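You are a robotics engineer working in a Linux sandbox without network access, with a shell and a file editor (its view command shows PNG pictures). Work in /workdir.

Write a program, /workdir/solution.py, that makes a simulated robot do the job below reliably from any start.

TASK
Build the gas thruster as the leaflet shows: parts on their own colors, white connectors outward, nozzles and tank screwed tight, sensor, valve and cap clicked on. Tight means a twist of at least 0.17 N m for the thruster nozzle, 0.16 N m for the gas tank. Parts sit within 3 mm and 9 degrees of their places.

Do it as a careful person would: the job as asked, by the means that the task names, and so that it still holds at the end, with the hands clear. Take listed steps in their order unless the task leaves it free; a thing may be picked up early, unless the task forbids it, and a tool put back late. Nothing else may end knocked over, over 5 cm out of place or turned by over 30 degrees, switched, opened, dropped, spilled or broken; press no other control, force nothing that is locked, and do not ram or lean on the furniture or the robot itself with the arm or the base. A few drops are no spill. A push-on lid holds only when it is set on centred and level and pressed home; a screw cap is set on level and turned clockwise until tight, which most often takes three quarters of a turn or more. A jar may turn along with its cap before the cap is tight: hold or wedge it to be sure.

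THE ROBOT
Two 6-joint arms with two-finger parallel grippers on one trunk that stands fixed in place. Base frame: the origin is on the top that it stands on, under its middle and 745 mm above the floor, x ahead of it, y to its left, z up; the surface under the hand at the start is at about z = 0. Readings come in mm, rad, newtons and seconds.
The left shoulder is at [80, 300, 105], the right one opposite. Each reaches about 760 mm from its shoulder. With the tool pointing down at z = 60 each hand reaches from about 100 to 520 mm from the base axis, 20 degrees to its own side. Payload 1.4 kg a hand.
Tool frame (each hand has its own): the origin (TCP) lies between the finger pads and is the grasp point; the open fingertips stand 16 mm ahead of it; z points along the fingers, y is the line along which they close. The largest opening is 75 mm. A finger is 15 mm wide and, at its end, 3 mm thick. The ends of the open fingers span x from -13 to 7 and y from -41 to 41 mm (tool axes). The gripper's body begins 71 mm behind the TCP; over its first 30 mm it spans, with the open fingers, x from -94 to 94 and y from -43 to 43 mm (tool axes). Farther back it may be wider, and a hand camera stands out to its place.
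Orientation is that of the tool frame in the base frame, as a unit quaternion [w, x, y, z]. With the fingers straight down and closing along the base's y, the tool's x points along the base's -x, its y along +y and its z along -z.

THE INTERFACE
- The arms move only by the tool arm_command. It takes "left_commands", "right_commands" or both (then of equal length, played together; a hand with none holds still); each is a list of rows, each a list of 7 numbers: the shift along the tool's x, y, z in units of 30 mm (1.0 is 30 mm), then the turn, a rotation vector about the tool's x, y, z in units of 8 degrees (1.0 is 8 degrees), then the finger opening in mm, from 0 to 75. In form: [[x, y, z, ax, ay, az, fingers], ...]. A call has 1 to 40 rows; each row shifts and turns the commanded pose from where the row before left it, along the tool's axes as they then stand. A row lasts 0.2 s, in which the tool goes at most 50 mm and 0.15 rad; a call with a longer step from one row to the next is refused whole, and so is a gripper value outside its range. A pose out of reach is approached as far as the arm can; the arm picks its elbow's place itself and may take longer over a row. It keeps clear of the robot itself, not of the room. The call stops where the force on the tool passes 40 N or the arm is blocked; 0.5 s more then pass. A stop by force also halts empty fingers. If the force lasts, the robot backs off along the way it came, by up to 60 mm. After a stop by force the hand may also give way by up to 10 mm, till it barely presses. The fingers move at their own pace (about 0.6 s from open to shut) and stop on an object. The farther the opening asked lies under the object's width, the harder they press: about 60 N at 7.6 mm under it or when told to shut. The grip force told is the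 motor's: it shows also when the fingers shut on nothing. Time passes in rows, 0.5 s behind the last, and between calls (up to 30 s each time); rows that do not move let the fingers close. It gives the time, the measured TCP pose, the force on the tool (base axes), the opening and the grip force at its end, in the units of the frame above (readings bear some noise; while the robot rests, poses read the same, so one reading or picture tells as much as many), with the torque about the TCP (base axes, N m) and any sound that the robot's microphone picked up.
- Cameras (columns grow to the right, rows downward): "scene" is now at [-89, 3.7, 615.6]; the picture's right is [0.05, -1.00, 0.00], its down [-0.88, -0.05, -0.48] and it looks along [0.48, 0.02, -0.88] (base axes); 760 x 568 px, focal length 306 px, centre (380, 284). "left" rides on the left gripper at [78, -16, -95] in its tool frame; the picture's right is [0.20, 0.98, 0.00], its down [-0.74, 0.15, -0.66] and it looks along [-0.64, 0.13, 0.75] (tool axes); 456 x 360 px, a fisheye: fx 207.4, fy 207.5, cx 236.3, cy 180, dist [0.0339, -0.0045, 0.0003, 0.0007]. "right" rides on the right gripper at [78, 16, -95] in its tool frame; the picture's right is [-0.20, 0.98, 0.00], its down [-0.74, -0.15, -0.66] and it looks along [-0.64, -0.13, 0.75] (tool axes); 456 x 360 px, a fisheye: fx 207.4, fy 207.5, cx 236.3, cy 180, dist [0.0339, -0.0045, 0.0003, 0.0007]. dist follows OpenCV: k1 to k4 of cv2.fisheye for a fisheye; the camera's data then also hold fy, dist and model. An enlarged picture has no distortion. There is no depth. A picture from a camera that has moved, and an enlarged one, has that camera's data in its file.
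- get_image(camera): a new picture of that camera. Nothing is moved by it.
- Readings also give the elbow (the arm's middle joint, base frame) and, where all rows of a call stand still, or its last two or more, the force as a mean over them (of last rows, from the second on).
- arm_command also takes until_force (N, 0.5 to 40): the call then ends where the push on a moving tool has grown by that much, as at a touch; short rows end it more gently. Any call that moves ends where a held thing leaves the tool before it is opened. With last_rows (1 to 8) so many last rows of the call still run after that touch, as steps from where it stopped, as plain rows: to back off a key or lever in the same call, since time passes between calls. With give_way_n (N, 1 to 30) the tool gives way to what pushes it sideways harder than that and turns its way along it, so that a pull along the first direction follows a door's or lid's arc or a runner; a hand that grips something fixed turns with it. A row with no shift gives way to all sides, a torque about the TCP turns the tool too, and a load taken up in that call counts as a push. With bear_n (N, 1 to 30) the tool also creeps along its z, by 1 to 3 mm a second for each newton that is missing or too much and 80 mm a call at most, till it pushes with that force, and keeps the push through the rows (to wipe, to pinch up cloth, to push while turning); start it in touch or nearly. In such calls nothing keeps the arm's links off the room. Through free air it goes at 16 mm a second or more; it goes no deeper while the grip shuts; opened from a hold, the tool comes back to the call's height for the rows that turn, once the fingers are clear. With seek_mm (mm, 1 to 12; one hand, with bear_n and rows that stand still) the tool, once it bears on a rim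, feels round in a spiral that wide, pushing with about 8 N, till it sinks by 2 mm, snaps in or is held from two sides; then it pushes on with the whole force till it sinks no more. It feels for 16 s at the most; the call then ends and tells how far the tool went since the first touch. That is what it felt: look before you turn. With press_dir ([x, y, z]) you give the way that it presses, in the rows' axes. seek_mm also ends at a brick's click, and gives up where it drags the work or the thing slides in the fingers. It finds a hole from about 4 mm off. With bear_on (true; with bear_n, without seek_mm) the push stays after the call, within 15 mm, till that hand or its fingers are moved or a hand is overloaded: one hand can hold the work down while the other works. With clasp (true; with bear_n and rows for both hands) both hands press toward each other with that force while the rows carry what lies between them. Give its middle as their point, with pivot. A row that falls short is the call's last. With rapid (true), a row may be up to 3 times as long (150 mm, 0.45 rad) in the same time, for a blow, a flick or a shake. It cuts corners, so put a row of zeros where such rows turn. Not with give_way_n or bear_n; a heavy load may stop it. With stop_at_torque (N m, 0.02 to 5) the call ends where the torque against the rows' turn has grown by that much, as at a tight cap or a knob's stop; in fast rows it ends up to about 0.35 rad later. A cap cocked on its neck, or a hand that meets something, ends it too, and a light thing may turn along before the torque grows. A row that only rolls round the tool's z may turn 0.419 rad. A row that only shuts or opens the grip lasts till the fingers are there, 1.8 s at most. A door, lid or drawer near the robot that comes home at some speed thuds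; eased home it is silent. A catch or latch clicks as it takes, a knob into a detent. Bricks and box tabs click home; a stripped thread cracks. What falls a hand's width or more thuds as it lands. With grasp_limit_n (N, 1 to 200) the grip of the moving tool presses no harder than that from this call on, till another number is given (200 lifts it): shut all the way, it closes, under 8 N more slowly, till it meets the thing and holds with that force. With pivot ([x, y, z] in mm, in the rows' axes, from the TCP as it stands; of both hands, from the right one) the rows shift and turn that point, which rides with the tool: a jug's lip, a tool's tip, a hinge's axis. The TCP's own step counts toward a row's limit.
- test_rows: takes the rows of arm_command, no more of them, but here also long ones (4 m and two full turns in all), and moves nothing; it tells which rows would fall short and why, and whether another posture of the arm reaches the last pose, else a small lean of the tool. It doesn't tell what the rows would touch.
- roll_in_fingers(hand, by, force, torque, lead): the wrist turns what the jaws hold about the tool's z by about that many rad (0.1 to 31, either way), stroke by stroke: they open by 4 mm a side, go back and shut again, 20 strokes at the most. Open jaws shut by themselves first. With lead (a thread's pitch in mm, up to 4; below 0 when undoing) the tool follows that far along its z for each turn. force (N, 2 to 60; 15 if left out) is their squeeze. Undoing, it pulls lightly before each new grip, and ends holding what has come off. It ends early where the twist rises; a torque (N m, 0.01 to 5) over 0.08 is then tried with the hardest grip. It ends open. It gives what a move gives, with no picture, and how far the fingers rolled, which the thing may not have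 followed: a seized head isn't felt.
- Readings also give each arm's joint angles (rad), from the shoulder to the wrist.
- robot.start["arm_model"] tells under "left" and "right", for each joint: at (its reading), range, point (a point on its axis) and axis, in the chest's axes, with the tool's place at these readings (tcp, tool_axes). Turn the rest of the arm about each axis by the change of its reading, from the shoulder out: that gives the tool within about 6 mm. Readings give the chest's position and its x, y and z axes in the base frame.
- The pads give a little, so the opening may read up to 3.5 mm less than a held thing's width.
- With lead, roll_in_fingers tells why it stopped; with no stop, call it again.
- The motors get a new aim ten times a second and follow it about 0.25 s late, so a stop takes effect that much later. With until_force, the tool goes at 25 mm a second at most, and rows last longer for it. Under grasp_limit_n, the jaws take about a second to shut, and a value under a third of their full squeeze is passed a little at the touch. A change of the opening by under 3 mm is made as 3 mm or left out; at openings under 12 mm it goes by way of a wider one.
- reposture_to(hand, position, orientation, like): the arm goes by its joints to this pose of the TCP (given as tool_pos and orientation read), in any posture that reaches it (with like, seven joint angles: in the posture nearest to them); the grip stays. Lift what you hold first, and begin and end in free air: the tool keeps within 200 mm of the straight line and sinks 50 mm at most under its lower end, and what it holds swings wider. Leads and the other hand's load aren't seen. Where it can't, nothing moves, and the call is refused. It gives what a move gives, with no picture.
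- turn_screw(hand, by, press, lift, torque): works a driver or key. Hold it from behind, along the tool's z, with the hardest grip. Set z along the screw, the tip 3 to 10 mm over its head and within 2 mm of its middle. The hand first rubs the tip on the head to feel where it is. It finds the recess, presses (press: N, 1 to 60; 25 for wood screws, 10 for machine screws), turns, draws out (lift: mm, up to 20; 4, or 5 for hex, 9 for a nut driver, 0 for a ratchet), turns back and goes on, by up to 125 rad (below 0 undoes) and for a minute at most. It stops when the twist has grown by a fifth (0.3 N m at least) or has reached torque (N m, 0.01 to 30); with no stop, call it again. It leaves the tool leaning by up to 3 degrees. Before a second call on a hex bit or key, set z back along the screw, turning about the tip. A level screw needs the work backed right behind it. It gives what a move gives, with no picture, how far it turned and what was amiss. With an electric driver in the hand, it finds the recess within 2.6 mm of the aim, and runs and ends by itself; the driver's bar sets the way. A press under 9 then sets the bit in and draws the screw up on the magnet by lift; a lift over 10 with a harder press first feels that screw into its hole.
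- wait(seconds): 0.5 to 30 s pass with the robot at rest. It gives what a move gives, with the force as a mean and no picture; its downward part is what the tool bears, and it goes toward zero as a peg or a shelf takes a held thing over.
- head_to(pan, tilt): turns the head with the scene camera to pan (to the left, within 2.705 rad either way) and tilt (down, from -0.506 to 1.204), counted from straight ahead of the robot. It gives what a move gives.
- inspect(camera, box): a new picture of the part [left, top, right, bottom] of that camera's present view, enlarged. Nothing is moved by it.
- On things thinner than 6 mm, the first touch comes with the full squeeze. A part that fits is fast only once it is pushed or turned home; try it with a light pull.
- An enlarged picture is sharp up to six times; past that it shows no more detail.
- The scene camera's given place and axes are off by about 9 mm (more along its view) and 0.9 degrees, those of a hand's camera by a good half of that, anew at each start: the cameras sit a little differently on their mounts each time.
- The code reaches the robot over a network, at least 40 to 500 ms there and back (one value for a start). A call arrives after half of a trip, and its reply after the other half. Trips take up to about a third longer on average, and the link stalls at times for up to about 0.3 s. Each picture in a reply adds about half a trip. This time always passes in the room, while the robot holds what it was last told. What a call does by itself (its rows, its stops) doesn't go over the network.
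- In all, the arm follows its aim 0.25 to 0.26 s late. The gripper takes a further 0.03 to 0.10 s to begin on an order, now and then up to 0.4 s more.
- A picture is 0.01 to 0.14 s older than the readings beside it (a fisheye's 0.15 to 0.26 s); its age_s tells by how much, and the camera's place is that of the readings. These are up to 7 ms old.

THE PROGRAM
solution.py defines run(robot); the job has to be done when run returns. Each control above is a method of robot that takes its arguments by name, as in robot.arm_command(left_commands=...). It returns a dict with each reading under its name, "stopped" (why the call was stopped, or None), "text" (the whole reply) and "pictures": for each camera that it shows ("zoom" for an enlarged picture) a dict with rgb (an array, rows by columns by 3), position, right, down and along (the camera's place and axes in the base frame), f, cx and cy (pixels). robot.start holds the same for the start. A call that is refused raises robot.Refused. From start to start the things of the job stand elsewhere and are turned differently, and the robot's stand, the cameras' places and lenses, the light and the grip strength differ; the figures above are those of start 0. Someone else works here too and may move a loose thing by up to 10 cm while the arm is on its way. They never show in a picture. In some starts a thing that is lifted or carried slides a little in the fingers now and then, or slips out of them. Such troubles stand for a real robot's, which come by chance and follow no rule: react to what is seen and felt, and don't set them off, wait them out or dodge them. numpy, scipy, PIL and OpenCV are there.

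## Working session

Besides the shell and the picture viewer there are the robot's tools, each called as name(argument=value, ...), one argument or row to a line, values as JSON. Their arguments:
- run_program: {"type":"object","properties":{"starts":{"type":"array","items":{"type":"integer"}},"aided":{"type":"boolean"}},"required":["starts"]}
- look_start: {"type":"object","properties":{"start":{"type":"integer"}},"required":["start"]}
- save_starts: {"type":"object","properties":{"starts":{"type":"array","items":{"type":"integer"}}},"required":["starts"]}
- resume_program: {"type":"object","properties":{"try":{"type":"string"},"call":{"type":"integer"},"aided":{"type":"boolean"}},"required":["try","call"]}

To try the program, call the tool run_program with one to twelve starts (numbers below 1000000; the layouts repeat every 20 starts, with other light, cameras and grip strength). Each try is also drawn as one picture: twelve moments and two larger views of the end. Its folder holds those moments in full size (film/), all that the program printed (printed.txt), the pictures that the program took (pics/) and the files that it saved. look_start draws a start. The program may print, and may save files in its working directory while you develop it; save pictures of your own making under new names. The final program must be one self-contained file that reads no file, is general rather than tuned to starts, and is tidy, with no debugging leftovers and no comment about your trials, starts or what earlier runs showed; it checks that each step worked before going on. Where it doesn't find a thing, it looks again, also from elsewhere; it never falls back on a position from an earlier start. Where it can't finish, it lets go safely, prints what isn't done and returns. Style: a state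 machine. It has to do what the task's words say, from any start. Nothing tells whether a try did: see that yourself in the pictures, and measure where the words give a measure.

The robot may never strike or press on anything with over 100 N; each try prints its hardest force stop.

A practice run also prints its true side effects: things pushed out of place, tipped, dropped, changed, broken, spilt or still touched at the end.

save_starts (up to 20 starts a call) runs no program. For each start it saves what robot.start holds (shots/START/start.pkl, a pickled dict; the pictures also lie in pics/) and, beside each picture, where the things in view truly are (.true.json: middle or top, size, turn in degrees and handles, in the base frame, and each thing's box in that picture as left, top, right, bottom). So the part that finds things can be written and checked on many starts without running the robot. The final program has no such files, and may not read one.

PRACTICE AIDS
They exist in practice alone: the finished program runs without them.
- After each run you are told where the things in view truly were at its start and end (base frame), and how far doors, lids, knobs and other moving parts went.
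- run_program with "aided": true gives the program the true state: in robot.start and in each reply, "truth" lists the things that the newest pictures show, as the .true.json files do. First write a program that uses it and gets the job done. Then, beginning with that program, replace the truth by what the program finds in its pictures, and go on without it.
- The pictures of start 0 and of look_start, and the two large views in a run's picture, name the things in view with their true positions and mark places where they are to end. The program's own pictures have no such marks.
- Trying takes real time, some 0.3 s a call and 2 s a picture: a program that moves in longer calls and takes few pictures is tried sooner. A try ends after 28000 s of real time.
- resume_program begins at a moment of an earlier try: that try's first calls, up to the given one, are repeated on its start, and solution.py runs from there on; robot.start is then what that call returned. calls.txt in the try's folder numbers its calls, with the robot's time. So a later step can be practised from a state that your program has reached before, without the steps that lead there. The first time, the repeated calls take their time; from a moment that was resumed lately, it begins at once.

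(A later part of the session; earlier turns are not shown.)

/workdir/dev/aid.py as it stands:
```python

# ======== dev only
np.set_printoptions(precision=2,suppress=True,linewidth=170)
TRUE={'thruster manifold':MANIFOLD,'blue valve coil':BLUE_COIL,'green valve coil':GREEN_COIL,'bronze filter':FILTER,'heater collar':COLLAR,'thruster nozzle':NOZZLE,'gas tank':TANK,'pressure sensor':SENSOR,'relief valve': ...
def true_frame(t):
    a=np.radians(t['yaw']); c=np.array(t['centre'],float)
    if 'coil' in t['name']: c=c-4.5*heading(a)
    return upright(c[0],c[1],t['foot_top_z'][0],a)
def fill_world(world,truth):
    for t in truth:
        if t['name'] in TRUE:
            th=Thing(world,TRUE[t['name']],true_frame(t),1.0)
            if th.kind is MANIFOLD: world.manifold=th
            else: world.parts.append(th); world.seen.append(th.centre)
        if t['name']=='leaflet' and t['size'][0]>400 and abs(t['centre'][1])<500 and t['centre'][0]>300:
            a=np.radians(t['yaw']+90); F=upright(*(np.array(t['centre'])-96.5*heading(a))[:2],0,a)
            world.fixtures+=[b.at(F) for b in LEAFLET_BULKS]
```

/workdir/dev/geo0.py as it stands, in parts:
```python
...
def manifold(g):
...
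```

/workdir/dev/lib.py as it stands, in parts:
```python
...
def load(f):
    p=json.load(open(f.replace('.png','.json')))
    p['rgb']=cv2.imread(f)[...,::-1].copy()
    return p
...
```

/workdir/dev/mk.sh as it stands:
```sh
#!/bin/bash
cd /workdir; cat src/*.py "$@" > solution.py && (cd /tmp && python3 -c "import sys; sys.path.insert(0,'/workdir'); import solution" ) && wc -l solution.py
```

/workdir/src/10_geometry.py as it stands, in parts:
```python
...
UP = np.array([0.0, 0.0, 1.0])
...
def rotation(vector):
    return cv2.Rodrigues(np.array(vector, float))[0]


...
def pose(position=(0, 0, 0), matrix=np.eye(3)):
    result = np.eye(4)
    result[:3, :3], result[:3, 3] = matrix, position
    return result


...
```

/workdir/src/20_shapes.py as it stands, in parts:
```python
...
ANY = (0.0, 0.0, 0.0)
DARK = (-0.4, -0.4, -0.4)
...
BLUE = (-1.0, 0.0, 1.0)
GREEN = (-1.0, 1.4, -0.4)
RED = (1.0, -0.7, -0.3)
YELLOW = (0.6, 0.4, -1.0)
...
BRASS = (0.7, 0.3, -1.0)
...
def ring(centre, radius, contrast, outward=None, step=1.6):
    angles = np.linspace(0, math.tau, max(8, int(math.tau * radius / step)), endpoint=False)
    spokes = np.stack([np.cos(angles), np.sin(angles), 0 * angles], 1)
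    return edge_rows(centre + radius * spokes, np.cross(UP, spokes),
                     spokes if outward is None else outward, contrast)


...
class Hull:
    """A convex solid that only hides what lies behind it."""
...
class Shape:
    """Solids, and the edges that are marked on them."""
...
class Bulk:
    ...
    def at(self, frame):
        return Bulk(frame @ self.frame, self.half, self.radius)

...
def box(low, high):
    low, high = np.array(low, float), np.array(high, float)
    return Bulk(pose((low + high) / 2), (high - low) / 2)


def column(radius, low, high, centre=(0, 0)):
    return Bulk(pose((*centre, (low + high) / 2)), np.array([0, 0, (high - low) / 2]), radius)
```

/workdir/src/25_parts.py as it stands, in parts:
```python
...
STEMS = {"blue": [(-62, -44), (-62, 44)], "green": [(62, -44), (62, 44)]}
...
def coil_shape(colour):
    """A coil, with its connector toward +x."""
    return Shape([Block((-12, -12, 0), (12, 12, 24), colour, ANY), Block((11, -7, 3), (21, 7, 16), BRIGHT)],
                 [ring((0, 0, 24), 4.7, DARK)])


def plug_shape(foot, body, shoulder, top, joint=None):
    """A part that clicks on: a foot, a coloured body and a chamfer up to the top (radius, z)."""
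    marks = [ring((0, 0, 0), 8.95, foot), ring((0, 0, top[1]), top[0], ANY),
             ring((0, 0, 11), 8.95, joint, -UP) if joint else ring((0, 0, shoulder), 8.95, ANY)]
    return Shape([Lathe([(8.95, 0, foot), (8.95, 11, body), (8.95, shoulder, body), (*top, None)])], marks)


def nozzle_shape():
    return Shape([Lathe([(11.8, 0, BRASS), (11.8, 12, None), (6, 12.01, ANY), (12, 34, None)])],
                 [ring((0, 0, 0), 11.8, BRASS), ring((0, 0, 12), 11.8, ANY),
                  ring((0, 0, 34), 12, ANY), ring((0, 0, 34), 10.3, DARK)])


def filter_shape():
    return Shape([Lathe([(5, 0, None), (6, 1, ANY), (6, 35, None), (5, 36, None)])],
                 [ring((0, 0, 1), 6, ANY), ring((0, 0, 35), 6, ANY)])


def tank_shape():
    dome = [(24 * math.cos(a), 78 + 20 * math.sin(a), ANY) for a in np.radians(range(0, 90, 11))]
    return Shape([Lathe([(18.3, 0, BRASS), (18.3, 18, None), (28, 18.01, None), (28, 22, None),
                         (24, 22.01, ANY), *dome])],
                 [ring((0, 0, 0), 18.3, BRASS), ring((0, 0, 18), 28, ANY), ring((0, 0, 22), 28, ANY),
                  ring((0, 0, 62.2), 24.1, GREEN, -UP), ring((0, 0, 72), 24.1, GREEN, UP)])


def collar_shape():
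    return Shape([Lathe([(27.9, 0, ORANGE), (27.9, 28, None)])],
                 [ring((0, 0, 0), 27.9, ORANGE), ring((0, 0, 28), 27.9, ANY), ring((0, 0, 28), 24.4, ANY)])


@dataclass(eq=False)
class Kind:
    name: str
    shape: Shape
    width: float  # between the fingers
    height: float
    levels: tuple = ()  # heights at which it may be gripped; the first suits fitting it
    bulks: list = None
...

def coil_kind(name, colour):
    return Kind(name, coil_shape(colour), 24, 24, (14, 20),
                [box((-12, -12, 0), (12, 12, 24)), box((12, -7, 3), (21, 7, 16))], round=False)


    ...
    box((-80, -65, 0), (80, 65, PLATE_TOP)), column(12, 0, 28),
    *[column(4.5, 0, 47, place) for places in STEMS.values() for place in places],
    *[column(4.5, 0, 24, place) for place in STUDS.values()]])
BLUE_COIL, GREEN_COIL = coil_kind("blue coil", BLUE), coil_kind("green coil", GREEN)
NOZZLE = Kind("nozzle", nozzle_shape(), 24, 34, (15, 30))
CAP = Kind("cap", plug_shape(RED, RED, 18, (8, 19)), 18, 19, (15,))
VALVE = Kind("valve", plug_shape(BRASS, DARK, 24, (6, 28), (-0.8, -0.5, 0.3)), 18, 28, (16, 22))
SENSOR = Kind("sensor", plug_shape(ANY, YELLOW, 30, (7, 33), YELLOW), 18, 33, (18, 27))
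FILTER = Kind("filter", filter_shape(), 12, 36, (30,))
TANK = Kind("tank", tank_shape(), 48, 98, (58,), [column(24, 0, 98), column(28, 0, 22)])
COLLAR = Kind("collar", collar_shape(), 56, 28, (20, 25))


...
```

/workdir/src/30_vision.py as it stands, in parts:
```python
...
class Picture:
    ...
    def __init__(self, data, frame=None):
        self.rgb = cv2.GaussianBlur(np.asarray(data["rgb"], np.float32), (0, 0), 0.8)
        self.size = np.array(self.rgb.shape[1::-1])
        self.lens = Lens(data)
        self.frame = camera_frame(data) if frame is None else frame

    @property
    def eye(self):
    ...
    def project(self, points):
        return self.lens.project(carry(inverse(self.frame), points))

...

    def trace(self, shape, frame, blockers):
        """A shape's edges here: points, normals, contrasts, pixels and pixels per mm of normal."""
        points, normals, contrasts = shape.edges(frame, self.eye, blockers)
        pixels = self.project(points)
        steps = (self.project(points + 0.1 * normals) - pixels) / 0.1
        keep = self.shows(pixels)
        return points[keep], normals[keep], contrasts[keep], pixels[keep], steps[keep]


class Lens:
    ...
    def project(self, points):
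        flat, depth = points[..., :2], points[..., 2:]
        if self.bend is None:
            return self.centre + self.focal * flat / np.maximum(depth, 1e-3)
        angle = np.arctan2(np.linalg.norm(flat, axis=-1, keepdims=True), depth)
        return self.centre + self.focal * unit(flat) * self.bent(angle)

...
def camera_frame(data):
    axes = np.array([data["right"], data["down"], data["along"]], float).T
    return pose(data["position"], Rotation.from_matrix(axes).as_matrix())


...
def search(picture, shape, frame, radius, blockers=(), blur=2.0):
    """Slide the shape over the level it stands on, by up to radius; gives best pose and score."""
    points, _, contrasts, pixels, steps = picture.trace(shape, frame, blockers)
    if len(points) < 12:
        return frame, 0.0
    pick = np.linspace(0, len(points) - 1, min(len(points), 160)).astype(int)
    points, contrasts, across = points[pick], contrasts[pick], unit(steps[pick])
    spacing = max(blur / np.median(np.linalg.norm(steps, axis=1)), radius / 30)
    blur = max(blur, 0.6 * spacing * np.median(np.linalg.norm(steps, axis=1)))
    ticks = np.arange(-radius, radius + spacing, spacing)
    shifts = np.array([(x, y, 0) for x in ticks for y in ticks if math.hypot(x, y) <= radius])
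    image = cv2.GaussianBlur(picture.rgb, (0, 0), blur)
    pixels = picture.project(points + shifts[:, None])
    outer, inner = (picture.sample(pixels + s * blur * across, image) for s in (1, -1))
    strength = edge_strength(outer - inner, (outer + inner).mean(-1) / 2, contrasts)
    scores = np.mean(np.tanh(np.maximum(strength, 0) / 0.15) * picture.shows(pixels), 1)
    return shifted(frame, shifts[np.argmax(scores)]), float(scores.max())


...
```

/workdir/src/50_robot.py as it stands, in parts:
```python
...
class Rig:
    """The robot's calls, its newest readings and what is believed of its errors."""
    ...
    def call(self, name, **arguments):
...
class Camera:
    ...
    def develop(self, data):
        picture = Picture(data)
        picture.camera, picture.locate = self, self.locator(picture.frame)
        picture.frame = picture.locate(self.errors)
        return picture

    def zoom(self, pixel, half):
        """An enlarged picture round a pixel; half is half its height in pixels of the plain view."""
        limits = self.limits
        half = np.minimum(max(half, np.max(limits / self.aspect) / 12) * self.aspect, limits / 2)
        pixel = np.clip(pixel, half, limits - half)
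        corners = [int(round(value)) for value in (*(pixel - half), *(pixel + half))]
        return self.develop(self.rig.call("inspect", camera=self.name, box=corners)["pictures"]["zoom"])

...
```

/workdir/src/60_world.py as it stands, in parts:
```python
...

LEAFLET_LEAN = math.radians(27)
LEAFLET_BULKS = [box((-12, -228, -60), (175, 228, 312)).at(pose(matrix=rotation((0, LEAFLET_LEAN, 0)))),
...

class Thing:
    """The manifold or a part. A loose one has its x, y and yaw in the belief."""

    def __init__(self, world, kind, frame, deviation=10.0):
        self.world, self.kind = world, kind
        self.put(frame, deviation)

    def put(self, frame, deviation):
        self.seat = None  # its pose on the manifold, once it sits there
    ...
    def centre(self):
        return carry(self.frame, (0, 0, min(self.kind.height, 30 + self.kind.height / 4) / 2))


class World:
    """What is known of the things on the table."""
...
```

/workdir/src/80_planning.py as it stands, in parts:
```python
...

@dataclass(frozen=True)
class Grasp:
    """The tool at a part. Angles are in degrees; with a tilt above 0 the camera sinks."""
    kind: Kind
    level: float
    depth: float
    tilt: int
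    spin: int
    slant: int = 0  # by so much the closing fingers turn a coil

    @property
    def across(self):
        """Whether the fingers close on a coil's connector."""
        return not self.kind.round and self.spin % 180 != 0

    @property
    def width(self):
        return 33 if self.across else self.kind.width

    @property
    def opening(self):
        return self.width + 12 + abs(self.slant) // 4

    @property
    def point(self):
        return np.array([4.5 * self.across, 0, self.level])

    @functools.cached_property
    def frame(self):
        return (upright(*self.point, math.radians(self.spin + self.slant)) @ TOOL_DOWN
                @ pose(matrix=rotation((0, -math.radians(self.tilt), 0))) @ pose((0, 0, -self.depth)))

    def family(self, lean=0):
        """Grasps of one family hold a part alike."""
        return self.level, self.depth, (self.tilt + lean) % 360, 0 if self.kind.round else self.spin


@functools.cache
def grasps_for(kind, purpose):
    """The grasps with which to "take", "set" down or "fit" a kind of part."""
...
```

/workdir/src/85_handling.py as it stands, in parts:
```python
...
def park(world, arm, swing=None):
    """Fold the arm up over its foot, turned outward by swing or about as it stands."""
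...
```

```bash
cd /workdir && python3 - <<'E'
def sub(f,a,b,n=1):
    s=open(f).read(); assert s.count(a)>=1,(f,a); s=s.replace(a,b) if n==0 else s.replace(a,b,n); open(f,'w').write(s)
f='src/25_parts.py'
sub(f,'''@dataclass(eq=False)
class Kind:
    name: str
    shape: Shape
    width: float  # between the fingers
    height: float
    levels: tuple = ()''','''@dataclass(frozen=True)
class Tint:
    """A range of hues in degrees, and the least saturation that counts."""
    hue: float
    width: float
    saturation: float


BLUE_TINT, GREEN_TINT, RED_TINT = Tint(217, 16, 0.3), Tint(137, 28, 0.25), Tint(0, 11, 0.4)
YELLOW_TINT, BRASS_TINT = Tint(47, 12, 0.45), Tint(41, 12, 0.28)
ORANGE_TINT, BRONZE_TINT = Tint(20, 9, 0.4), Tint(28, 14, 0.15)


def band(radius, low, high):
    return np.vstack([ring((0, 0, z), radius, ANY, step=radius / 3)[:, :3] for z in np.linspace(low, high, 3)])


@dataclass(eq=False)
class Kind:
    name: str
    shape: Shape
    width: float  # between the fingers
    height: float
    tint: Tint = None
    patch: np.ndarray = None  # points of the surface that have the tint
    levels: tuple = ()''')
sub(f,'''def coil_kind(name, colour):
    return Kind(name, coil_shape(colour), 24, 24, (14, 20),
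''','''def coil_kind(name, colour, tint):
    faces = [np.roll(point, axis) for point in itertools.product((-12, 12), (-9, 9), (-9, 9)) for axis in range(3)]
    return Kind(name, coil_shape(colour), 24, 24, tint, faces + 12 * UP, (14, 20),
''')
sub(f,'''BLUE_COIL, GREEN_COIL = coil_kind("blue coil", BLUE), coil_kind("green coil", GREEN)
NOZZLE = Kind("nozzle", nozzle_shape(), 24, 34, (15, 30))
CAP = Kind("cap", plug_shape(RED, RED, 18, (8, 19)), 18, 19, (15,))
VALVE = Kind("valve", plug_shape(BRASS, DARK, 24, (6, 28), (-0.8, -0.5, 0.3)), 18, 28, (16, 22))
SENSOR = Kind("sensor", plug_shape(ANY, YELLOW, 30, (7, 33), YELLOW), 18, 33, (18, 27))
FILTER = Kind("filter", filter_shape(), 12, 36, (30,))
TANK = Kind("tank", tank_shape(), 48, 98, (58,), [column(24, 0, 98), column(28, 0, 22)])
COLLAR = Kind("collar", collar_shape(), 56, 28, (20, 25))
''','''BLUE_COIL, GREEN_COIL = coil_kind("blue coil", BLUE, BLUE_TINT), coil_kind("green coil", GREEN, GREEN_TINT)
NOZZLE = Kind("nozzle", nozzle_shape(), 24, 34, BRASS_TINT, band(11.8, 2, 10), (15, 30))
CAP = Kind("cap", plug_shape(RED, RED, 18, (8, 19)), 18, 19, RED_TINT, band(9, 3, 16), (15,))
VALVE = Kind("valve", plug_shape(BRASS, DARK, 24, (6, 28), (-0.8, -0.5, 0.3)), 18, 28,
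             BRASS_TINT, band(9, 3, 8), (16, 22))
SENSOR = Kind("sensor", plug_shape(ANY, YELLOW, 30, (7, 33), YELLOW), 18, 33,
              YELLOW_TINT, band(9, 14, 28), (18, 27))
FILTER = Kind("filter", filter_shape(), 12, 36, BRONZE_TINT, band(6, 4, 32), (30,))
TANK = Kind("tank", tank_shape(), 48, 98, GREEN_TINT, band(24, 65, 70), (58,),
            [column(24, 0, 98), column(28, 0, 22)])
COLLAR = Kind("collar", collar_shape(), 56, 28, ORANGE_TINT, band(28, 4, 24), (20, 25))
PARTS = [BLUE_COIL, GREEN_COIL, NOZZLE, CAP, VALVE, SENSOR, FILTER, TANK, COLLAR]

SHEET = pose(matrix=rotation((0, math.radians(27), 0)))  # the leaflet's page leans back along x
LEAFLET = Kind("leaflet", Shape([Hull([(x, y, z) for x, z in ((0, 0), (135, 265), (193, 0)) for y in (-210, 210)])]),
               420, 265, round=False, bulks=[box((-12, -228, -60), (175, 228, 312)).at(SHEET),
                                             box((200, -900, 0), (600, 900, 900))])  # the wall behind it
PRINT = [(-182, 197, 275, 291), (-143, -58, 8, 77), (75, 135, 22, 62),
         *[(y - 28, y + 28, 199, 229) for y in (153, 53, -48, -150)],
         *[(y - 26, y + 26, 110, 140) for y in (153, 53, -48)]]  # the page's dark patches: y from, to, z from, to
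''')
sub(f,'''    *[column(4.5, 0, 47, place) for''','''    *[box((x * 47.4 / 62 - 2, y - 12, 0), (x * 47.4 / 62 + 2, y + 12, 20)) for places in STEMS.values() for x, y in places],
    *[column(4.5, 0, 47, place) for''')
f='src/30_vision.py'
sub(f,'''        self.frame = camera_frame(data) if frame is None else frame
''','''        self.frame = camera_frame(data) if frame is None else frame
        self.blurred = functools.cache(lambda blur: cv2.GaussianBlur(self.rgb, (0, 0), blur))
''')
sub(f,'''    def trace(self, shape''','''    @functools.cached_property
    def tints(self):
        """Hue, saturation and value against the colour of the surroundings."""
        ground = cv2.medianBlur(np.uint8(cv2.resize(self.rgb, None, fx=0.125, fy=0.125)), 21)
        ground = cv2.resize(cv2.blur(np.float32(ground), (5, 5)), self.size) + 4
        return cv2.cvtColor((self.rgb + 4) / ground, cv2.COLOR_RGB2HSV)

    def mask(self, tint):
        hue, saturation, _ = np.moveaxis(self.tints, -1, 0)
        return np.uint8((np.abs((hue - tint.hue + 180) % 360 - 180) < tint.width) & (saturation > tint.saturation))

    def trace(self, shape''')
sub(f,"    image = cv2.GaussianBlur(picture.rgb, (0, 0), blur)\n","    image = picture.blurred(round(2 * blur) / 2)\n")
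f='src/50_robot.py'
sub(f,'''    def zoom(self, pixel, half):''','''    def whole(self):
        return self.develop(self.rig.call("get_image", camera=self.name)["pictures"][self.name])

    def zoom(self, pixel, half):''')
E
python3 - <<'E'
import pickle,json
st=pickle.load(open('/workdir/shots/0/start.pkl','rb')); print(st.keys())
E
cat > /workdir/dev/rec.py <<'E'

# ======== dev: record all tiles
import pickle
def run(robot):
    rig=Rig(robot); world=World(rig); fill_world(world,robot.start['truth']); out=[]
    def strip(r): return {k:v for k,v in r.items() if k!='text'}
    side=rig.arms[0] if world.manifold.centre[1]>0 else rig.arms[1]
    for view,(a,b) in enumerate(((0,0),(1.5,0))):
        for arm in rig.arms: park(world,arm,a if arm is side else b)
        r=rig.call('get_image',camera='scene'); pic=rig.head.develop(r['pictures']['scene']); rec={'whole':strip(r),'tiles':[]}
        grid=np.array([(x,y,0) for x in range(-200,900,20) for y in range(-1000,1000,20)],float)
        grid=grid[np.linalg.norm(grid-world.manifold.centre,axis=1)<560]
        u=pic.project(grid)
        for cx in np.linspace(95,665,5):
            for cy in np.linspace(71,497,5):
                if (np.abs(u-(cx,cy))<(72,54)).all(1).sum()>12:
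                    r=rig.call('inspect',camera='scene',box=[int(cx-95),int(cy-71),int(cx+95),int(cy+71)])
                    rec['tiles'].append({'pictures':r['pictures']})
        out.append(rec)
    pickle.dump({'start':strip(robot.start),'views':out},open('rec.pkl','wb'))
E
```

```text
dict_keys(['stopped', 'text', 'time_s', 'left_tool_pos', 'left_orientation', 'left_wrist_force', 'left_wrist_torque', 'left_finger_gap', 'left_grasp_force', 'left_joint angles', 'left_elbow', 'right_tool_pos', 'right_orientation', 'right_wrist_force', 'right_wrist_torque', 'right_finger_gap', 'right_grasp_force', 'right_joint angles', 'right_elbow', 'chest position', 'chest axes', 'head pan, tilt', 'pictures', 'arm_model'])
```

```bash
cd /workdir && sed -i 's/world.fixtures+=\[b.at(F) for b in LEAFLET_BULKS\]/world.fixtures+=[b.at(F) for b in LEAFLET.bulks]/' dev/aid.py && python3 - <<'E'
f='/workdir/src/60_world.py'
s=open(f).read()
a=s.index('LEAFLET_LEAN'); b=s.index('class Thing')
open(f,'w').write(s[:a]+s[b:])
E
dev/mk.sh dev/aid.py dev/rec.py
```

```text
2016 solution.py
```

run_program(
  starts=[22,23,25,26,31,33,35,36,38,39,30,32],
  aided=true,
)

```text
start 22: the program ran to its end; ended at 36 s after 44 calls; force stops 0; side effects: none; picture: runs/022_start22/film.png
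truly, at the start (base frame, mm): thruster manifold middle [204.0, 79.0, 24.0], turned -66.0 degrees; blue valve coil middle [323.0, 559.0, 12.0], turned -114.0 degrees; blue valve coil middle [414.0, 204.0, 12.0], turned -179.0 degrees; green valve coil middle [233.0, 278.0, 12.0], turned 72.0 degrees; green valve coil middle [451.0, 275.0, 12.0], turned -115.0 degrees; bronze filter middle [188.0, 290.0, 18.0], turned 141.0 degrees; heater collar middle [258.0, -155.0, 14.0], turned -143.0 degrees; thruster nozzle middle [380.0, 585.0, 17.0], turned -153.0 degrees; thruster nozzle middle [412.0, 407.0, 17.0], turned 130.0 degrees; thruster nozzle middle [337.0, 113.0, 17.0], turned -19.0 degrees; thruster nozzle middle [352.0, 222.0, 17.0], turned -8.0 degrees; gas tank middle [499.0, -139.0, 49.0], turned -149.0 degrees; pressure sensor middle [339.0, 359.0, 17.0], turned 7.0 degrees; relief valve middle [405.0, 106.0, 14.0], turned 107.0 degrees; fill port cap middle [415.0, 49.0, 10.0], turned 128.0 degrees; leaflet middle [629.0, 170.0, 133.0], turned -90.0 degrees
truly, at the end (base frame, mm): thruster manifold middle [204.0, 79.0, 24.0], turned -66.0 degrees; blue valve coil middle [323.0, 559.0, 12.0], turned -114.0 degrees; blue valve coil middle [414.0, 204.0, 12.0], turned -179.0 degrees; green valve coil middle [233.0, 278.0, 12.0], turned 72.0 degrees; green valve coil middle [451.0, 275.0, 12.0], turned -115.0 degrees; bronze filter middle [188.0, 290.0, 18.0], turned 141.0 degrees; heater collar middle [258.0, -155.0, 14.0], turned -143.0 degrees; thruster nozzle middle [380.0, 585.0, 17.0], turned -153.0 degrees; thruster nozzle middle [412.0, 407.0, 17.0], turned 130.0 degrees; thruster nozzle middle [337.0, 113.0, 17.0], turned -19.0 degrees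; thruster nozzle middle [352.0, 222.0, 17.0], turned -8.0 degrees; gas tank middle [499.0, -139.0, 49.0], turned -149.0 degrees; pressure sensor middle [339.0, 359.0, 17.0], turned 7.0 degrees; relief valve middle [405.0, 106.0, 14.0], turned 107.0 degrees; fill port cap middle [415.0, 49.0, 10.0], turned 128.0 degrees; yellow plug middle [293.0, -538.0, 7.0], turned -90.0 degrees

start 23: the program ran to its end; ended at 20 s after 36 calls; force stops 0; side effects: none; picture: runs/022_start23/film.png
truly, at the start (base frame, mm): thruster manifold middle [278.0, -404.0, 24.0], turned 163.0 degrees; blue valve coil middle [151.0, -248.0, 12.0], turned -70.0 degrees; blue valve coil middle [434.0, -67.0, 12.0], turned 121.0 degrees; green valve coil middle [447.0, -635.0, 12.0], turned 147.0 degrees; green valve coil middle [298.0, -550.0, 12.0], turned -24.0 degrees; bronze filter middle [364.0, -264.0, 18.0], turned -144.0 degrees; thruster nozzle middle [459.0, -168.0, 17.0], turned -149.0 degrees; thruster nozzle middle [306.0, 94.0, 17.0], turned 110.0 degrees; thruster nozzle middle [291.0, -608.0, 17.0], turned 35.0 degrees; thruster nozzle middle [392.0, -618.0, 17.0], turned -14.0 degrees; gas tank middle [438.0, -489.0, 49.0], turned 16.0 degrees; pressure sensor middle [377.0, 67.0, 17.0], turned -24.0 degrees; relief valve middle [384.0, -131.0, 14.0], turned -80.0 degrees; fill port cap middle [206.0, -237.0, 10.0], turned -120.0 degrees; scorched rotor middle [245.0, 330.0, 8.0], turned -90.0 degrees; leaflet middle [464.0, 580.0, 133.0], turned -90.0 degrees
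truly, at the end (base frame, mm): thruster manifold middle [278.0, -404.0, 24.0], turned 163.0 degrees; blue valve coil middle [151.0, -248.0, 12.0], turned -70.0 degrees; blue valve coil middle [434.0, -67.0, 12.0], turned 121.0 degrees; green valve coil middle [447.0, -635.0, 12.0], turned 147.0 degrees; green valve coil middle [298.0, -550.0, 12.0], turned -24.0 degrees; bronze filter middle [364.0, -264.0, 18.0], turned -144.0 degrees; heater collar middle [379.0, -809.0, 14.0], turned -145.0 degrees; thruster nozzle middle [459.0, -168.0, 17.0], turned -149.0 degrees; thruster nozzle middle [306.0, 94.0, 17.0], turned 110.0 degrees; thruster nozzle middle [291.0, -608.0, 17.0], turned 35.0 degrees; thruster nozzle middle [392.0, -618.0, 17.0], turned -14.0 degrees; gas tank middle [438.0, -489.0, 49.0], turned 16.0 degrees; pressure sensor middle [377.0, 67.0, 17.0], turned -24.0 degrees; relief valve middle [384.0, -131.0, 14.0], turned -80.0 degrees; fill port cap middle [206.0, -237.0, 10.0], turned -120.0 degrees; scorched rotor middle [245.0, 330.0, 8.0], turned -90.0 degrees

start 25: the program ran to its end; ended at 24 s after 38 calls; force stops 0; side effects: none; picture: runs/022_start25/film.png
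truly, at the start (base frame, mm): thruster manifold middle [216.0, -169.0, 24.0], turned 126.0 degrees; blue valve coil middle [-28.0, 98.0, 12.0], turned -34.0 degrees; blue valve coil middle [386.0, -52.0, 12.0], turned 81.0 degrees; green valve coil middle [560.0, -320.0, 12.0], turned 164.0 degrees; green valve coil middle [447.0, -396.0, 12.0], turned -33.0 degrees; bronze filter middle [267.0, -16.0, 18.0], turned -165.0 degrees; heater collar middle [649.0, -272.0, 14.0], turned -98.0 degrees; thruster nozzle middle [491.0, -111.0, 17.0], turned 25.0 degrees; thruster nozzle middle [339.0, -106.0, 17.0], turned 125.0 degrees; thruster nozzle middle [323.0, -29.0, 17.0], turned 117.0 degrees; thruster nozzle middle [405.0, -242.0, 17.0], turned -123.0 degrees; gas tank middle [346.0, -383.0, 49.0], turned -41.0 degrees; pressure sensor middle [502.0, -214.0, 17.0], turned 38.0 degrees; relief valve middle [310.0, 114.0, 14.0], turned 169.0 degrees; fill port cap middle [428.0, -321.0, 10.0], turned -48.0 degrees; leaflet middle [549.0, 61.0, 133.0], turned -45.0 degrees
truly, at the end (base frame, mm): thruster manifold middle [216.0, -169.0, 24.0], turned 126.0 degrees; blue valve coil middle [-28.0, 98.0, 12.0], turned -34.0 degrees; blue valve coil middle [386.0, -52.0, 12.0], turned 81.0 degrees; green valve coil middle [560.0, -320.0, 12.0], turned 164.0 degrees; green valve coil middle [447.0, -396.0, 12.0], turned -33.0 degrees; bronze filter middle [267.0, -16.0, 18.0], turned -165.0 degrees; heater collar middle [649.0, -272.0, 14.0], turned -98.0 degrees; thruster nozzle middle [491.0, -111.0, 17.0], turned 25.0 degrees; thruster nozzle middle [339.0, -106.0, 17.0], turned 125.0 degrees; thruster nozzle middle [323.0, -29.0, 17.0], turned 117.0 degrees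; thruster nozzle middle [405.0, -242.0, 17.0], turned -123.0 degrees; gas tank middle [346.0, -383.0, 49.0], turned -41.0 degrees; pressure sensor middle [502.0, -214.0, 17.0], turned 38.0 degrees; relief valve middle [310.0, 114.0, 14.0], turned 169.0 degrees; fill port cap middle [428.0, -321.0, 10.0], turned -48.0 degrees; leaflet middle [549.0, 61.0, 133.0], turned -45.0 degrees

start 26: the program ran to its end; ended at 41 s after 42 calls; force stops 0; side effects: none; picture: runs/022_start26/film.png
truly, at the start (base frame, mm): thruster manifold middle [178.0, 125.0, 24.0], turned 47.0 degrees; blue valve coil middle [435.0, 76.0, 12.0], turned -103.0 degrees; blue valve coil middle [310.0, 300.0, 12.0], turned 155.0 degrees; green valve coil middle [164.0, -241.0, 12.0], turned -111.0 degrees; green valve coil middle [346.0, -332.0, 12.0], turned 118.0 degrees; bronze filter middle [328.0, 383.0, 18.0], turned -131.0 degrees; heater collar middle [124.0, -163.0, 14.0], turned -160.0 degrees; thruster nozzle middle [377.0, 266.0, 17.0], turned 172.0 degrees; thruster nozzle middle [313.0, 546.0, 17.0], turned 173.0 degrees; thruster nozzle middle [342.0, 42.0, 17.0], turned -85.0 degrees; thruster nozzle middle [362.0, 121.0, 17.0], turned 131.0 degrees; gas tank middle [464.0, -213.0, 49.0], turned 180.0 degrees; pressure sensor middle [446.0, 278.0, 17.0], turned -142.0 degrees; fill port cap middle [334.0, -225.0, 10.0], turned -105.0 degrees; leaflet middle [579.0, 103.0, 133.0], turned -89.0 degrees; yellow plug middle [243.0, -588.0, 7.0], turned -90.0 degrees
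truly, at the end (base frame, mm): thruster manifold middle [178.0, 125.0, 24.0], turned 47.0 degrees; blue valve coil middle [435.0, 76.0, 12.0], turned -103.0 degrees; blue valve coil middle [310.0, 300.0, 12.0], turned 155.0 degrees; green valve coil middle [164.0, -241.0, 12.0], turned -111.0 degrees; green valve coil middle [346.0, -332.0, 12.0], turned 118.0 degrees; bronze filter middle [328.0, 383.0, 18.0], turned -131.0 degrees; heater collar middle [124.0, -163.0, 14.0], turned -160.0 degrees; thruster nozzle middle [377.0, 266.0, 17.0], turned 172.0 degrees; thruster nozzle middle [313.0, 546.0, 17.0], turned 173.0 degrees; thruster nozzle middle [342.0, 42.0, 17.0], turned -85.0 degrees; thruster nozzle middle [362.0, 121.0, 17.0], turned 131.0 degrees; gas tank middle [464.0, -213.0, 49.0], turned 180.0 degrees; pressure sensor middle [446.0, 278.0, 17.0], turned -142.0 degrees; fill port cap middle [334.0, -225.0, 10.0], turned -105.0 degrees; scorched rotor middle [195.0, 780.0, 8.0], turned -90.0 degrees; yellow plug middle [243.0, -588.0, 7.0], turned -90.0 degrees

start 31: the program ran to its end; ended at 15 s after 40 calls; force stops 0; side effects: none; picture: runs/022_start31/film.png
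truly, at the start (base frame, mm): thruster manifold middle [332.0, -96.0, 24.0], turned -49.0 degrees; blue valve coil middle [238.0, -195.0, 12.0], turned 37.0 degrees; blue valve coil middle [143.0, -167.0, 12.0], turned 94.0 degrees; green valve coil middle [505.0, -133.0, 12.0], turned 56.0 degrees; green valve coil middle [327.0, -316.0, 12.0], turned 171.0 degrees; bronze filter middle [61.0, -119.0, 18.0], turned 1.0 degrees; heater collar middle [500.0, -249.0, 14.0], turned 56.0 degrees; thruster nozzle middle [306.0, 50.0, 17.0], turned -12.0 degrees; thruster nozzle middle [365.0, 19.0, 17.0], turned 138.0 degrees; thruster nozzle middle [410.0, -8.0, 17.0], turned -1.0 degrees; thruster nozzle middle [309.0, -422.0, 17.0], turned -114.0 degrees; gas tank middle [658.0, -260.0, 49.0], turned 107.0 degrees; pressure sensor middle [291.0, 112.0, 17.0], turned -58.0 degrees; relief valve middle [135.0, 174.0, 14.0], turned 151.0 degrees; fill port cap middle [389.0, -197.0, 10.0], turned 152.0 degrees; leaflet middle [549.0, 59.0, 133.0], turned -45.0 degrees
truly, at the end (base frame, mm): thruster manifold middle [332.0, -96.0, 24.0], turned -49.0 degrees; blue valve coil middle [238.0, -195.0, 12.0], turned 37.0 degrees; blue valve coil middle [143.0, -167.0, 12.0], turned 94.0 degrees; green valve coil middle [505.0, -133.0, 12.0], turned 56.0 degrees; green valve coil middle [327.0, -316.0, 12.0], turned 171.0 degrees; bronze filter middle [61.0, -119.0, 18.0], turned 1.0 degrees; heater collar middle [500.0, -249.0, 14.0], turned 56.0 degrees; thruster nozzle middle [306.0, 50.0, 17.0], turned -12.0 degrees; thruster nozzle middle [365.0, 19.0, 17.0], turned 138.0 degrees; thruster nozzle middle [410.0, -8.0, 17.0], turned -1.0 degrees; thruster nozzle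 middle [309.0, -422.0, 17.0], turned -114.0 degrees; gas tank middle [658.0, -260.0, 49.0], turned 107.0 degrees; pressure sensor middle [291.0, 112.0, 17.0], turned -58.0 degrees; relief valve middle [135.0, 174.0, 14.0], turned 151.0 degrees; fill port cap middle [389.0, -197.0, 10.0], turned 152.0 degrees; leaflet middle [549.0, 59.0, 133.0], turned -45.0 degrees

start 33: the program ran to its end; ended at 18 s after 34 calls; force stops 0; side effects: none; picture: runs/022_start33/film.png
truly, at the start (base frame, mm): thruster manifold middle [481.0, -216.0, 24.0], turned 24.0 degrees; blue valve coil middle [264.0, -57.0, 12.0], turned 77.0 degrees; blue valve coil middle [318.0, -116.0, 12.0], turned -44.0 degrees; green valve coil middle [544.0, -405.0, 12.0], turned 172.0 degrees; green valve coil middle [753.0, -423.0, 12.0], turned 71.0 degrees; bronze filter middle [294.0, 89.0, 18.0], turned 129.0 degrees; heater collar middle [789.0, -226.0, 14.0], turned 66.0 degrees; thruster nozzle middle [395.0, -394.0, 17.0], turned -3.0 degrees; thruster nozzle middle [165.0, -16.0, 17.0], turned -149.0 degrees; thruster nozzle middle [342.0, -282.0, 17.0], turned 19.0 degrees; thruster nozzle middle [446.0, -483.0, 17.0], turned -115.0 degrees; gas tank middle [614.0, -548.0, 49.0], turned -116.0 degrees; pressure sensor middle [297.0, -318.0, 17.0], turned -58.0 degrees; relief valve middle [422.0, -68.0, 14.0], turned -101.0 degrees; fill port cap middle [385.0, -98.0, 10.0], turned 170.0 degrees; leaflet middle [563.0, 26.0, 133.0], turned -43.0 degrees
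truly, at the end (base frame, mm): thruster manifold middle [481.0, -216.0, 24.0], turned 24.0 degrees; blue valve coil middle [264.0, -57.0, 12.0], turned 77.0 degrees; blue valve coil middle [318.0, -116.0, 12.0], turned -44.0 degrees; green valve coil middle [544.0, -405.0, 12.0], turned 172.0 degrees; green valve coil middle [753.0, -423.0, 12.0], turned 71.0 degrees; bronze filter middle [294.0, 89.0, 18.0], turned 129.0 degrees; heater collar middle [789.0, -226.0, 14.0], turned 66.0 degrees; thruster nozzle middle [395.0, -394.0, 17.0], turned -3.0 degrees; thruster nozzle middle [165.0, -16.0, 17.0], turned -149.0 degrees; thruster nozzle middle [342.0, -282.0, 17.0], turned 19.0 degrees; thruster nozzle middle [446.0, -483.0, 17.0], turned -115.0 degrees; gas tank middle [614.0, -548.0, 49.0], turned -116.0 degrees; pressure sensor middle [297.0, -318.0, 17.0], turned -58.0 degrees; relief valve middle [422.0, -68.0, 14.0], turned -101.0 degrees; fill port cap middle [385.0, -98.0, 10.0], turned 170.0 degrees; leaflet middle [563.0, 26.0, 133.0], turned -43.0 degrees

start 35: the program ran to its end; ended at 18 s after 38 calls; force stops 0; side effects: none; picture: runs/022_start35/film.png
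truly, at the start (base frame, mm): thruster manifold middle [297.0, -315.0, 24.0], turned 4.0 degrees; blue valve coil middle [382.0, -53.0, 12.0], turned 37.0 degrees; blue valve coil middle [393.0, -199.0, 12.0], turned 130.0 degrees; green valve coil middle [644.0, -468.0, 12.0], turned -80.0 degrees; green valve coil middle [481.0, -117.0, 12.0], turned 1.0 degrees; bronze filter middle [277.0, -135.0, 18.0], turned 120.0 degrees; heater collar middle [615.0, -351.0, 14.0], turned 139.0 degrees; thruster nozzle middle [287.0, 109.0, 17.0], turned 166.0 degrees; thruster nozzle middle [234.0, -120.0, 17.0], turned -52.0 degrees; thruster nozzle middle [423.0, -147.0, 17.0], turned -127.0 degrees; thruster nozzle middle [425.0, -452.0, 17.0], turned -29.0 degrees; gas tank middle [466.0, -246.0, 49.0], turned 154.0 degrees; pressure sensor middle [313.0, -59.0, 17.0], turned 21.0 degrees; relief valve middle [205.0, -149.0, 14.0], turned 155.0 degrees; fill port cap middle [605.0, -426.0, 10.0], turned -166.0 degrees; leaflet middle [578.0, 32.0, 133.0], turned -45.0 degrees
truly, at the end (base frame, mm): thruster manifold middle [297.0, -315.0, 24.0], turned 4.0 degrees; blue valve coil middle [382.0, -53.0, 12.0], turned 37.0 degrees; blue valve coil middle [393.0, -199.0, 12.0], turned 130.0 degrees; green valve coil middle [644.0, -468.0, 12.0], turned -80.0 degrees; green valve coil middle [481.0, -117.0, 12.0], turned 1.0 degrees; bronze filter middle [277.0, -135.0, 18.0], turned 120.0 degrees; heater collar middle [615.0, -351.0, 14.0], turned 139.0 degrees; thruster nozzle middle [287.0, 109.0, 17.0], turned 166.0 degrees; thruster nozzle middle [234.0, -120.0, 17.0], turned -52.0 degrees; thruster nozzle middle [423.0, -147.0, 17.0], turned -127.0 degrees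; thruster nozzle middle [425.0, -452.0, 17.0], turned -29.0 degrees; gas tank middle [466.0, -246.0, 49.0], turned 154.0 degrees; pressure sensor middle [313.0, -59.0, 17.0], turned 21.0 degrees; relief valve middle [205.0, -149.0, 14.0], turned 155.0 degrees; fill port cap middle [605.0, -426.0, 10.0], turned -166.0 degrees; leaflet middle [578.0, 32.0, 133.0], turned -45.0 degrees

start 36: the program ran to its end; ended at 20 s after 38 calls; force stops 0; side effects: none; picture: runs/022_start36/film.png
truly, at the start (base frame, mm): thruster manifold middle [384.0, -116.0, 24.0], turned -123.0 degrees; blue valve coil middle [324.0, 51.0, 12.0], turned 19.0 degrees; blue valve coil middle [142.0, 104.0, 12.0], turned 94.0 degrees; green valve coil middle [602.0, -237.0, 12.0], turned 74.0 degrees; green valve coil middle [634.0, -283.0, 12.0], turned 42.0 degrees; bronze filter middle [181.0, -142.0, 18.0], turned 83.0 degrees; heater collar middle [486.0, -511.0, 14.0], turned 60.0 degrees; thruster nozzle middle [300.0, -259.0, 17.0], turned 128.0 degrees; thruster nozzle middle [244.0, -221.0, 17.0], turned 35.0 degrees; thruster nozzle middle [466.0, -347.0, 17.0], turned 118.0 degrees; thruster nozzle middle [366.0, -354.0, 17.0], turned 86.0 degrees; gas tank middle [519.0, -307.0, 49.0], turned 149.0 degrees; pressure sensor middle [126.0, -158.0, 17.0], turned 37.0 degrees; relief valve middle [342.0, 102.0, 14.0], turned -100.0 degrees; leaflet middle [607.0, -1.0, 133.0], turned -45.0 degrees; scorched rotor middle [-131.0, 194.0, 8.0], turned -45.0 degrees
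truly, at the end (base frame, mm): thruster manifold middle [384.0, -116.0, 24.0], turned -123.0 degrees; blue valve coil middle [324.0, 51.0, 12.0], turned 19.0 degrees; blue valve coil middle [142.0, 104.0, 12.0], turned 94.0 degrees; green valve coil middle [602.0, -237.0, 12.0], turned 74.0 degrees; green valve coil middle [634.0, -283.0, 12.0], turned 42.0 degrees; bronze filter middle [181.0, -142.0, 18.0], turned 83.0 degrees; heater collar middle [486.0, -511.0, 14.0], turned 60.0 degrees; thruster nozzle middle [300.0, -259.0, 17.0], turned 128.0 degrees; thruster nozzle middle [244.0, -221.0, 17.0], turned 35.0 degrees; thruster nozzle middle [466.0, -347.0, 17.0], turned 118.0 degrees; thruster nozzle middle [366.0, -354.0, 17.0], turned 86.0 degrees; gas tank middle [519.0, -307.0, 49.0], turned 149.0 degrees; pressure sensor middle [126.0, -158.0, 17.0], turned 37.0 degrees; relief valve middle [342.0, 102.0, 14.0], turned -100.0 degrees; fill port cap middle [502.0, -400.0, 10.0], turned 102.0 degrees

start 38: the program ran to its end; ended at 12 s after 34 calls; force stops 0; side effects: none; picture: runs/022_start38/film.png
truly, at the start (base frame, mm): thruster manifold middle [495.0, -248.0, 24.0], turned -136.0 degrees; blue valve coil middle [501.0, -89.0, 12.0], turned 49.0 degrees; blue valve coil middle [273.0, -81.0, 12.0], turned 22.0 degrees; green valve coil middle [411.0, -484.0, 12.0], turned -97.0 degrees; green valve coil middle [615.0, -195.0, 12.0], turned -87.0 degrees; bronze filter middle [362.0, -25.0, 18.0], turned 179.0 degrees; heater collar middle [524.0, -465.0, 14.0], turned 100.0 degrees; thruster nozzle middle [401.0, -381.0, 17.0], turned -173.0 degrees; thruster nozzle middle [356.0, 159.0, 17.0], turned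 -174.0 degrees; thruster nozzle middle [204.0, -74.0, 17.0], turned 125.0 degrees; thruster nozzle middle [361.0, -341.0, 17.0], turned -37.0 degrees; gas tank middle [730.0, -325.0, 49.0], turned -113.0 degrees; pressure sensor middle [432.0, -35.0, 17.0], turned -162.0 degrees; relief valve middle [322.0, -59.0, 14.0], turned -91.0 degrees; fill port cap middle [650.0, -397.0, 10.0], turned -109.0 degrees; leaflet middle [607.0, -1.0, 133.0], turned -45.0 degrees
truly, at the end (base frame, mm): thruster manifold middle [495.0, -248.0, 24.0], turned -136.0 degrees; blue valve coil middle [501.0, -89.0, 12.0], turned 49.0 degrees; blue valve coil middle [273.0, -81.0, 12.0], turned 22.0 degrees; green valve coil middle [411.0, -484.0, 12.0], turned -97.0 degrees; green valve coil middle [615.0, -195.0, 12.0], turned -87.0 degrees; bronze filter middle [362.0, -25.0, 18.0], turned 179.0 degrees; heater collar middle [524.0, -465.0, 14.0], turned 100.0 degrees; thruster nozzle middle [401.0, -381.0, 17.0], turned -173.0 degrees; thruster nozzle middle [356.0, 159.0, 17.0], turned -174.0 degrees; thruster nozzle middle [204.0, -74.0, 17.0], turned 125.0 degrees; thruster nozzle middle [361.0, -341.0, 17.0], turned -37.0 degrees; gas tank middle [730.0, -325.0, 49.0], turned -113.0 degrees; pressure sensor middle [432.0, -35.0, 17.0], turned -162.0 degrees; relief valve middle [322.0, -59.0, 14.0], turned -91.0 degrees; fill port cap middle [650.0, -397.0, 10.0], turned -109.0 degrees

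start 39: the program ran to its end; ended at 15 s after 44 calls; force stops 0; side effects: none; picture: runs/022_start39/film.png
truly, at the start (base frame, mm): thruster manifold middle [432.0, -321.0, 24.0], turned 37.0 degrees; blue valve coil middle [247.0, -185.0, 12.0], turned 157.0 degrees; blue valve coil middle [231.0, -279.0, 12.0], turned 53.0 degrees; green valve coil middle [198.0, -149.0, 12.0], turned -20.0 degrees; green valve coil middle [293.0, -302.0, 12.0], turned -135.0 degrees; bronze filter middle [107.0, -53.0, 18.0], turned 31.0 degrees; heater collar middle [571.0, -248.0, 14.0], turned 145.0 degrees; thruster nozzle middle [531.0, -139.0, 17.0], turned 142.0 degrees; thruster nozzle middle [349.0, -23.0, 17.0], turned -107.0 degrees; thruster nozzle middle [675.0, -470.0, 17.0], turned -17.0 degrees; gas tank middle [412.0, -111.0, 49.0], turned -110.0 degrees; pressure sensor middle [290.0, 3.0, 17.0], turned 140.0 degrees; relief valve middle [78.0, -128.0, 14.0], turned 47.0 degrees; fill port cap middle [650.0, -427.0, 10.0], turned -78.0 degrees; leaflet middle [595.0, 5.0, 133.0], turned -45.0 degrees
truly, at the end (base frame, mm): thruster manifold middle [432.0, -321.0, 24.0], turned 37.0 degrees; blue valve coil middle [247.0, -185.0, 12.0], turned 157.0 degrees; blue valve coil middle [231.0, -279.0, 12.0], turned 53.0 degrees; green valve coil middle [198.0, -149.0, 12.0], turned -20.0 degrees; green valve coil middle [293.0, -302.0, 12.0], turned -135.0 degrees; bronze filter middle [107.0, -53.0, 18.0], turned 31.0 degrees; heater collar middle [571.0, -248.0, 14.0], turned 145.0 degrees; thruster nozzle middle [531.0, -139.0, 17.0], turned 142.0 degrees; thruster nozzle middle [349.0, -23.0, 17.0], turned -107.0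 degrees; thruster nozzle middle [675.0, -470.0, 17.0], turned -17.0 degrees; thruster nozzle middle [546.0, -471.0, 17.0], turned -95.0 degrees; gas tank middle [412.0, -111.0, 49.0], turned -110.0 degrees; pressure sensor middle [290.0, 3.0, 17.0], turned 140.0 degrees; relief valve middle [78.0, -128.0, 14.0], turned 47.0 degrees; fill port cap middle [650.0, -427.0, 10.0], turned -78.0 degrees; leaflet middle [595.0, 5.0, 133.0], turned -45.0 degrees

start 30: the program ran to its end; ended at 15 s after 46 calls; force stops 0; side effects: none; picture: runs/022_start30/film.png
truly, at the start (base frame, mm): thruster manifold middle [228.0, 195.0, 24.0], turned 169.0 degrees; blue valve coil middle [626.0, 140.0, 12.0], turned 111.0 degrees; blue valve coil middle [404.0, 260.0, 12.0], turned 46.0 degrees; green valve coil middle [350.0, 312.0, 12.0], turned 37.0 degrees; green valve coil middle [92.0, -77.0, 12.0], turned -4.0 degrees; bronze filter middle [455.0, 375.0, 18.0], turned -139.0 degrees; heater collar middle [8.0, -120.0, 14.0], turned -68.0 degrees; thruster nozzle middle [513.0, 250.0, 17.0], turned 102.0 degrees; thruster nozzle middle [447.0, 297.0, 17.0], turned -53.0 degrees; thruster nozzle middle [213.0, -92.0, 17.0], turned -132.0 degrees; thruster nozzle middle [246.0, -3.0, 17.0], turned 42.0 degrees; gas tank middle [117.0, 23.0, 49.0], turned 25.0 degrees; pressure sensor middle [463.0, 132.0, 17.0], turned 65.0 degrees; relief valve middle [625.0, 228.0, 14.0], turned -73.0 degrees; fill port cap middle [391.0, 139.0, 10.0], turned -26.0 degrees; leaflet middle [458.0, -75.0, 133.0], turned -134.0 degrees
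truly, at the end (base frame, mm): thruster manifold middle [228.0, 195.0, 24.0], turned 169.0 degrees; blue valve coil middle [626.0, 140.0, 12.0], turned 111.0 degrees; blue valve coil middle [404.0, 260.0, 12.0], turned 46.0 degrees; green valve coil middle [350.0, 312.0, 12.0], turned 37.0 degrees; green valve coil middle [92.0, -77.0, 12.0], turned -4.0 degrees; bronze filter middle [455.0, 375.0, 18.0], turned -139.0 degrees; heater collar middle [8.0, -120.0, 14.0], turned -68.0 degrees; thruster nozzle middle [513.0, 250.0, 17.0], turned 102.0 degrees; thruster nozzle middle [447.0, 297.0, 17.0], turned -53.0 degrees; thruster nozzle middle [213.0, -92.0, 17.0], turned -132.0 degrees; thruster nozzle middle [246.0, -3.0, 17.0], turned 42.0 degrees; gas tank middle [117.0, 23.0, 49.0], turned 25.0 degrees; pressure sensor middle [463.0, 132.0, 17.0], turned 65.0 degrees; relief valve middle [625.0, 228.0, 14.0], turned -73.0 degrees; fill port cap middle [391.0, 139.0, 10.0], turned -26.0 degrees; leaflet middle [458.0, -75.0, 133.0], turned -134.0 degrees

start 32: the program ran to its end; ended at 43 s after 50 calls; force stops 0; side effects: none; picture: runs/022_start32/film.png
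truly, at the start (base frame, mm): thruster manifold middle [330.0, 107.0, 24.0], turned -179.0 degrees; blue valve coil middle [568.0, 372.0, 12.0], turned 143.0 degrees; blue valve coil middle [312.0, 236.0, 12.0], turned 37.0 degrees; green valve coil middle [155.0, -105.0, 12.0], turned 48.0 degrees; green valve coil middle [335.0, -343.0, 12.0], turned 5.0 degrees; bronze filter middle [296.0, 392.0, 18.0], turned 154.0 degrees; heater collar middle [151.0, 42.0, 14.0], turned 75.0 degrees; thruster nozzle middle [322.0, 322.0, 17.0], turned -10.0 degrees; thruster nozzle middle [400.0, 323.0, 17.0], turned 35.0 degrees; thruster nozzle middle [236.0, -162.0, 17.0], turned -103.0 degrees; thruster nozzle middle [360.0, -240.0, 17.0], turned -88.0 degrees; gas tank middle [278.0, -233.0, 49.0], turned -133.0 degrees; pressure sensor middle [371.0, 412.0, 17.0], turned -85.0 degrees; relief valve middle [204.0, 233.0, 14.0], turned -54.0 degrees; fill port cap middle [408.0, 6.0, 10.0], turned 25.0 degrees; leaflet middle [547.0, 98.0, 133.0], turned -86.0 degrees
truly, at the end (base frame, mm): thruster manifold middle [330.0, 107.0, 24.0], turned -179.0 degrees; blue valve coil middle [568.0, 372.0, 12.0], turned 143.0 degrees; blue valve coil middle [312.0, 236.0, 12.0], turned 37.0 degrees; green valve coil middle [155.0, -105.0, 12.0], turned 48.0 degrees; green valve coil middle [335.0, -343.0, 12.0], turned 5.0 degrees; bronze filter middle [296.0, 392.0, 18.0], turned 154.0 degrees; heater collar middle [151.0, 42.0, 14.0], turned 75.0 degrees; thruster nozzle middle [322.0, 322.0, 17.0], turned -10.0 degrees; thruster nozzle middle [400.0, 323.0, 17.0], turned 35.0 degrees; thruster nozzle middle [236.0, -162.0, 17.0], turned -103.0 degrees; thruster nozzle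 middle [360.0, -240.0, 17.0], turned -88.0 degrees; gas tank middle [278.0, -233.0, 49.0], turned -133.0 degrees; pressure sensor middle [371.0, 412.0, 17.0], turned -85.0 degrees; relief valve middle [204.0, 233.0, 14.0], turned -54.0 degrees; fill port cap middle [408.0, 6.0, 10.0], turned 25.0 degrees; yellow plug middle [243.0, -588.0, 7.0], turned -90.0 degrees
```

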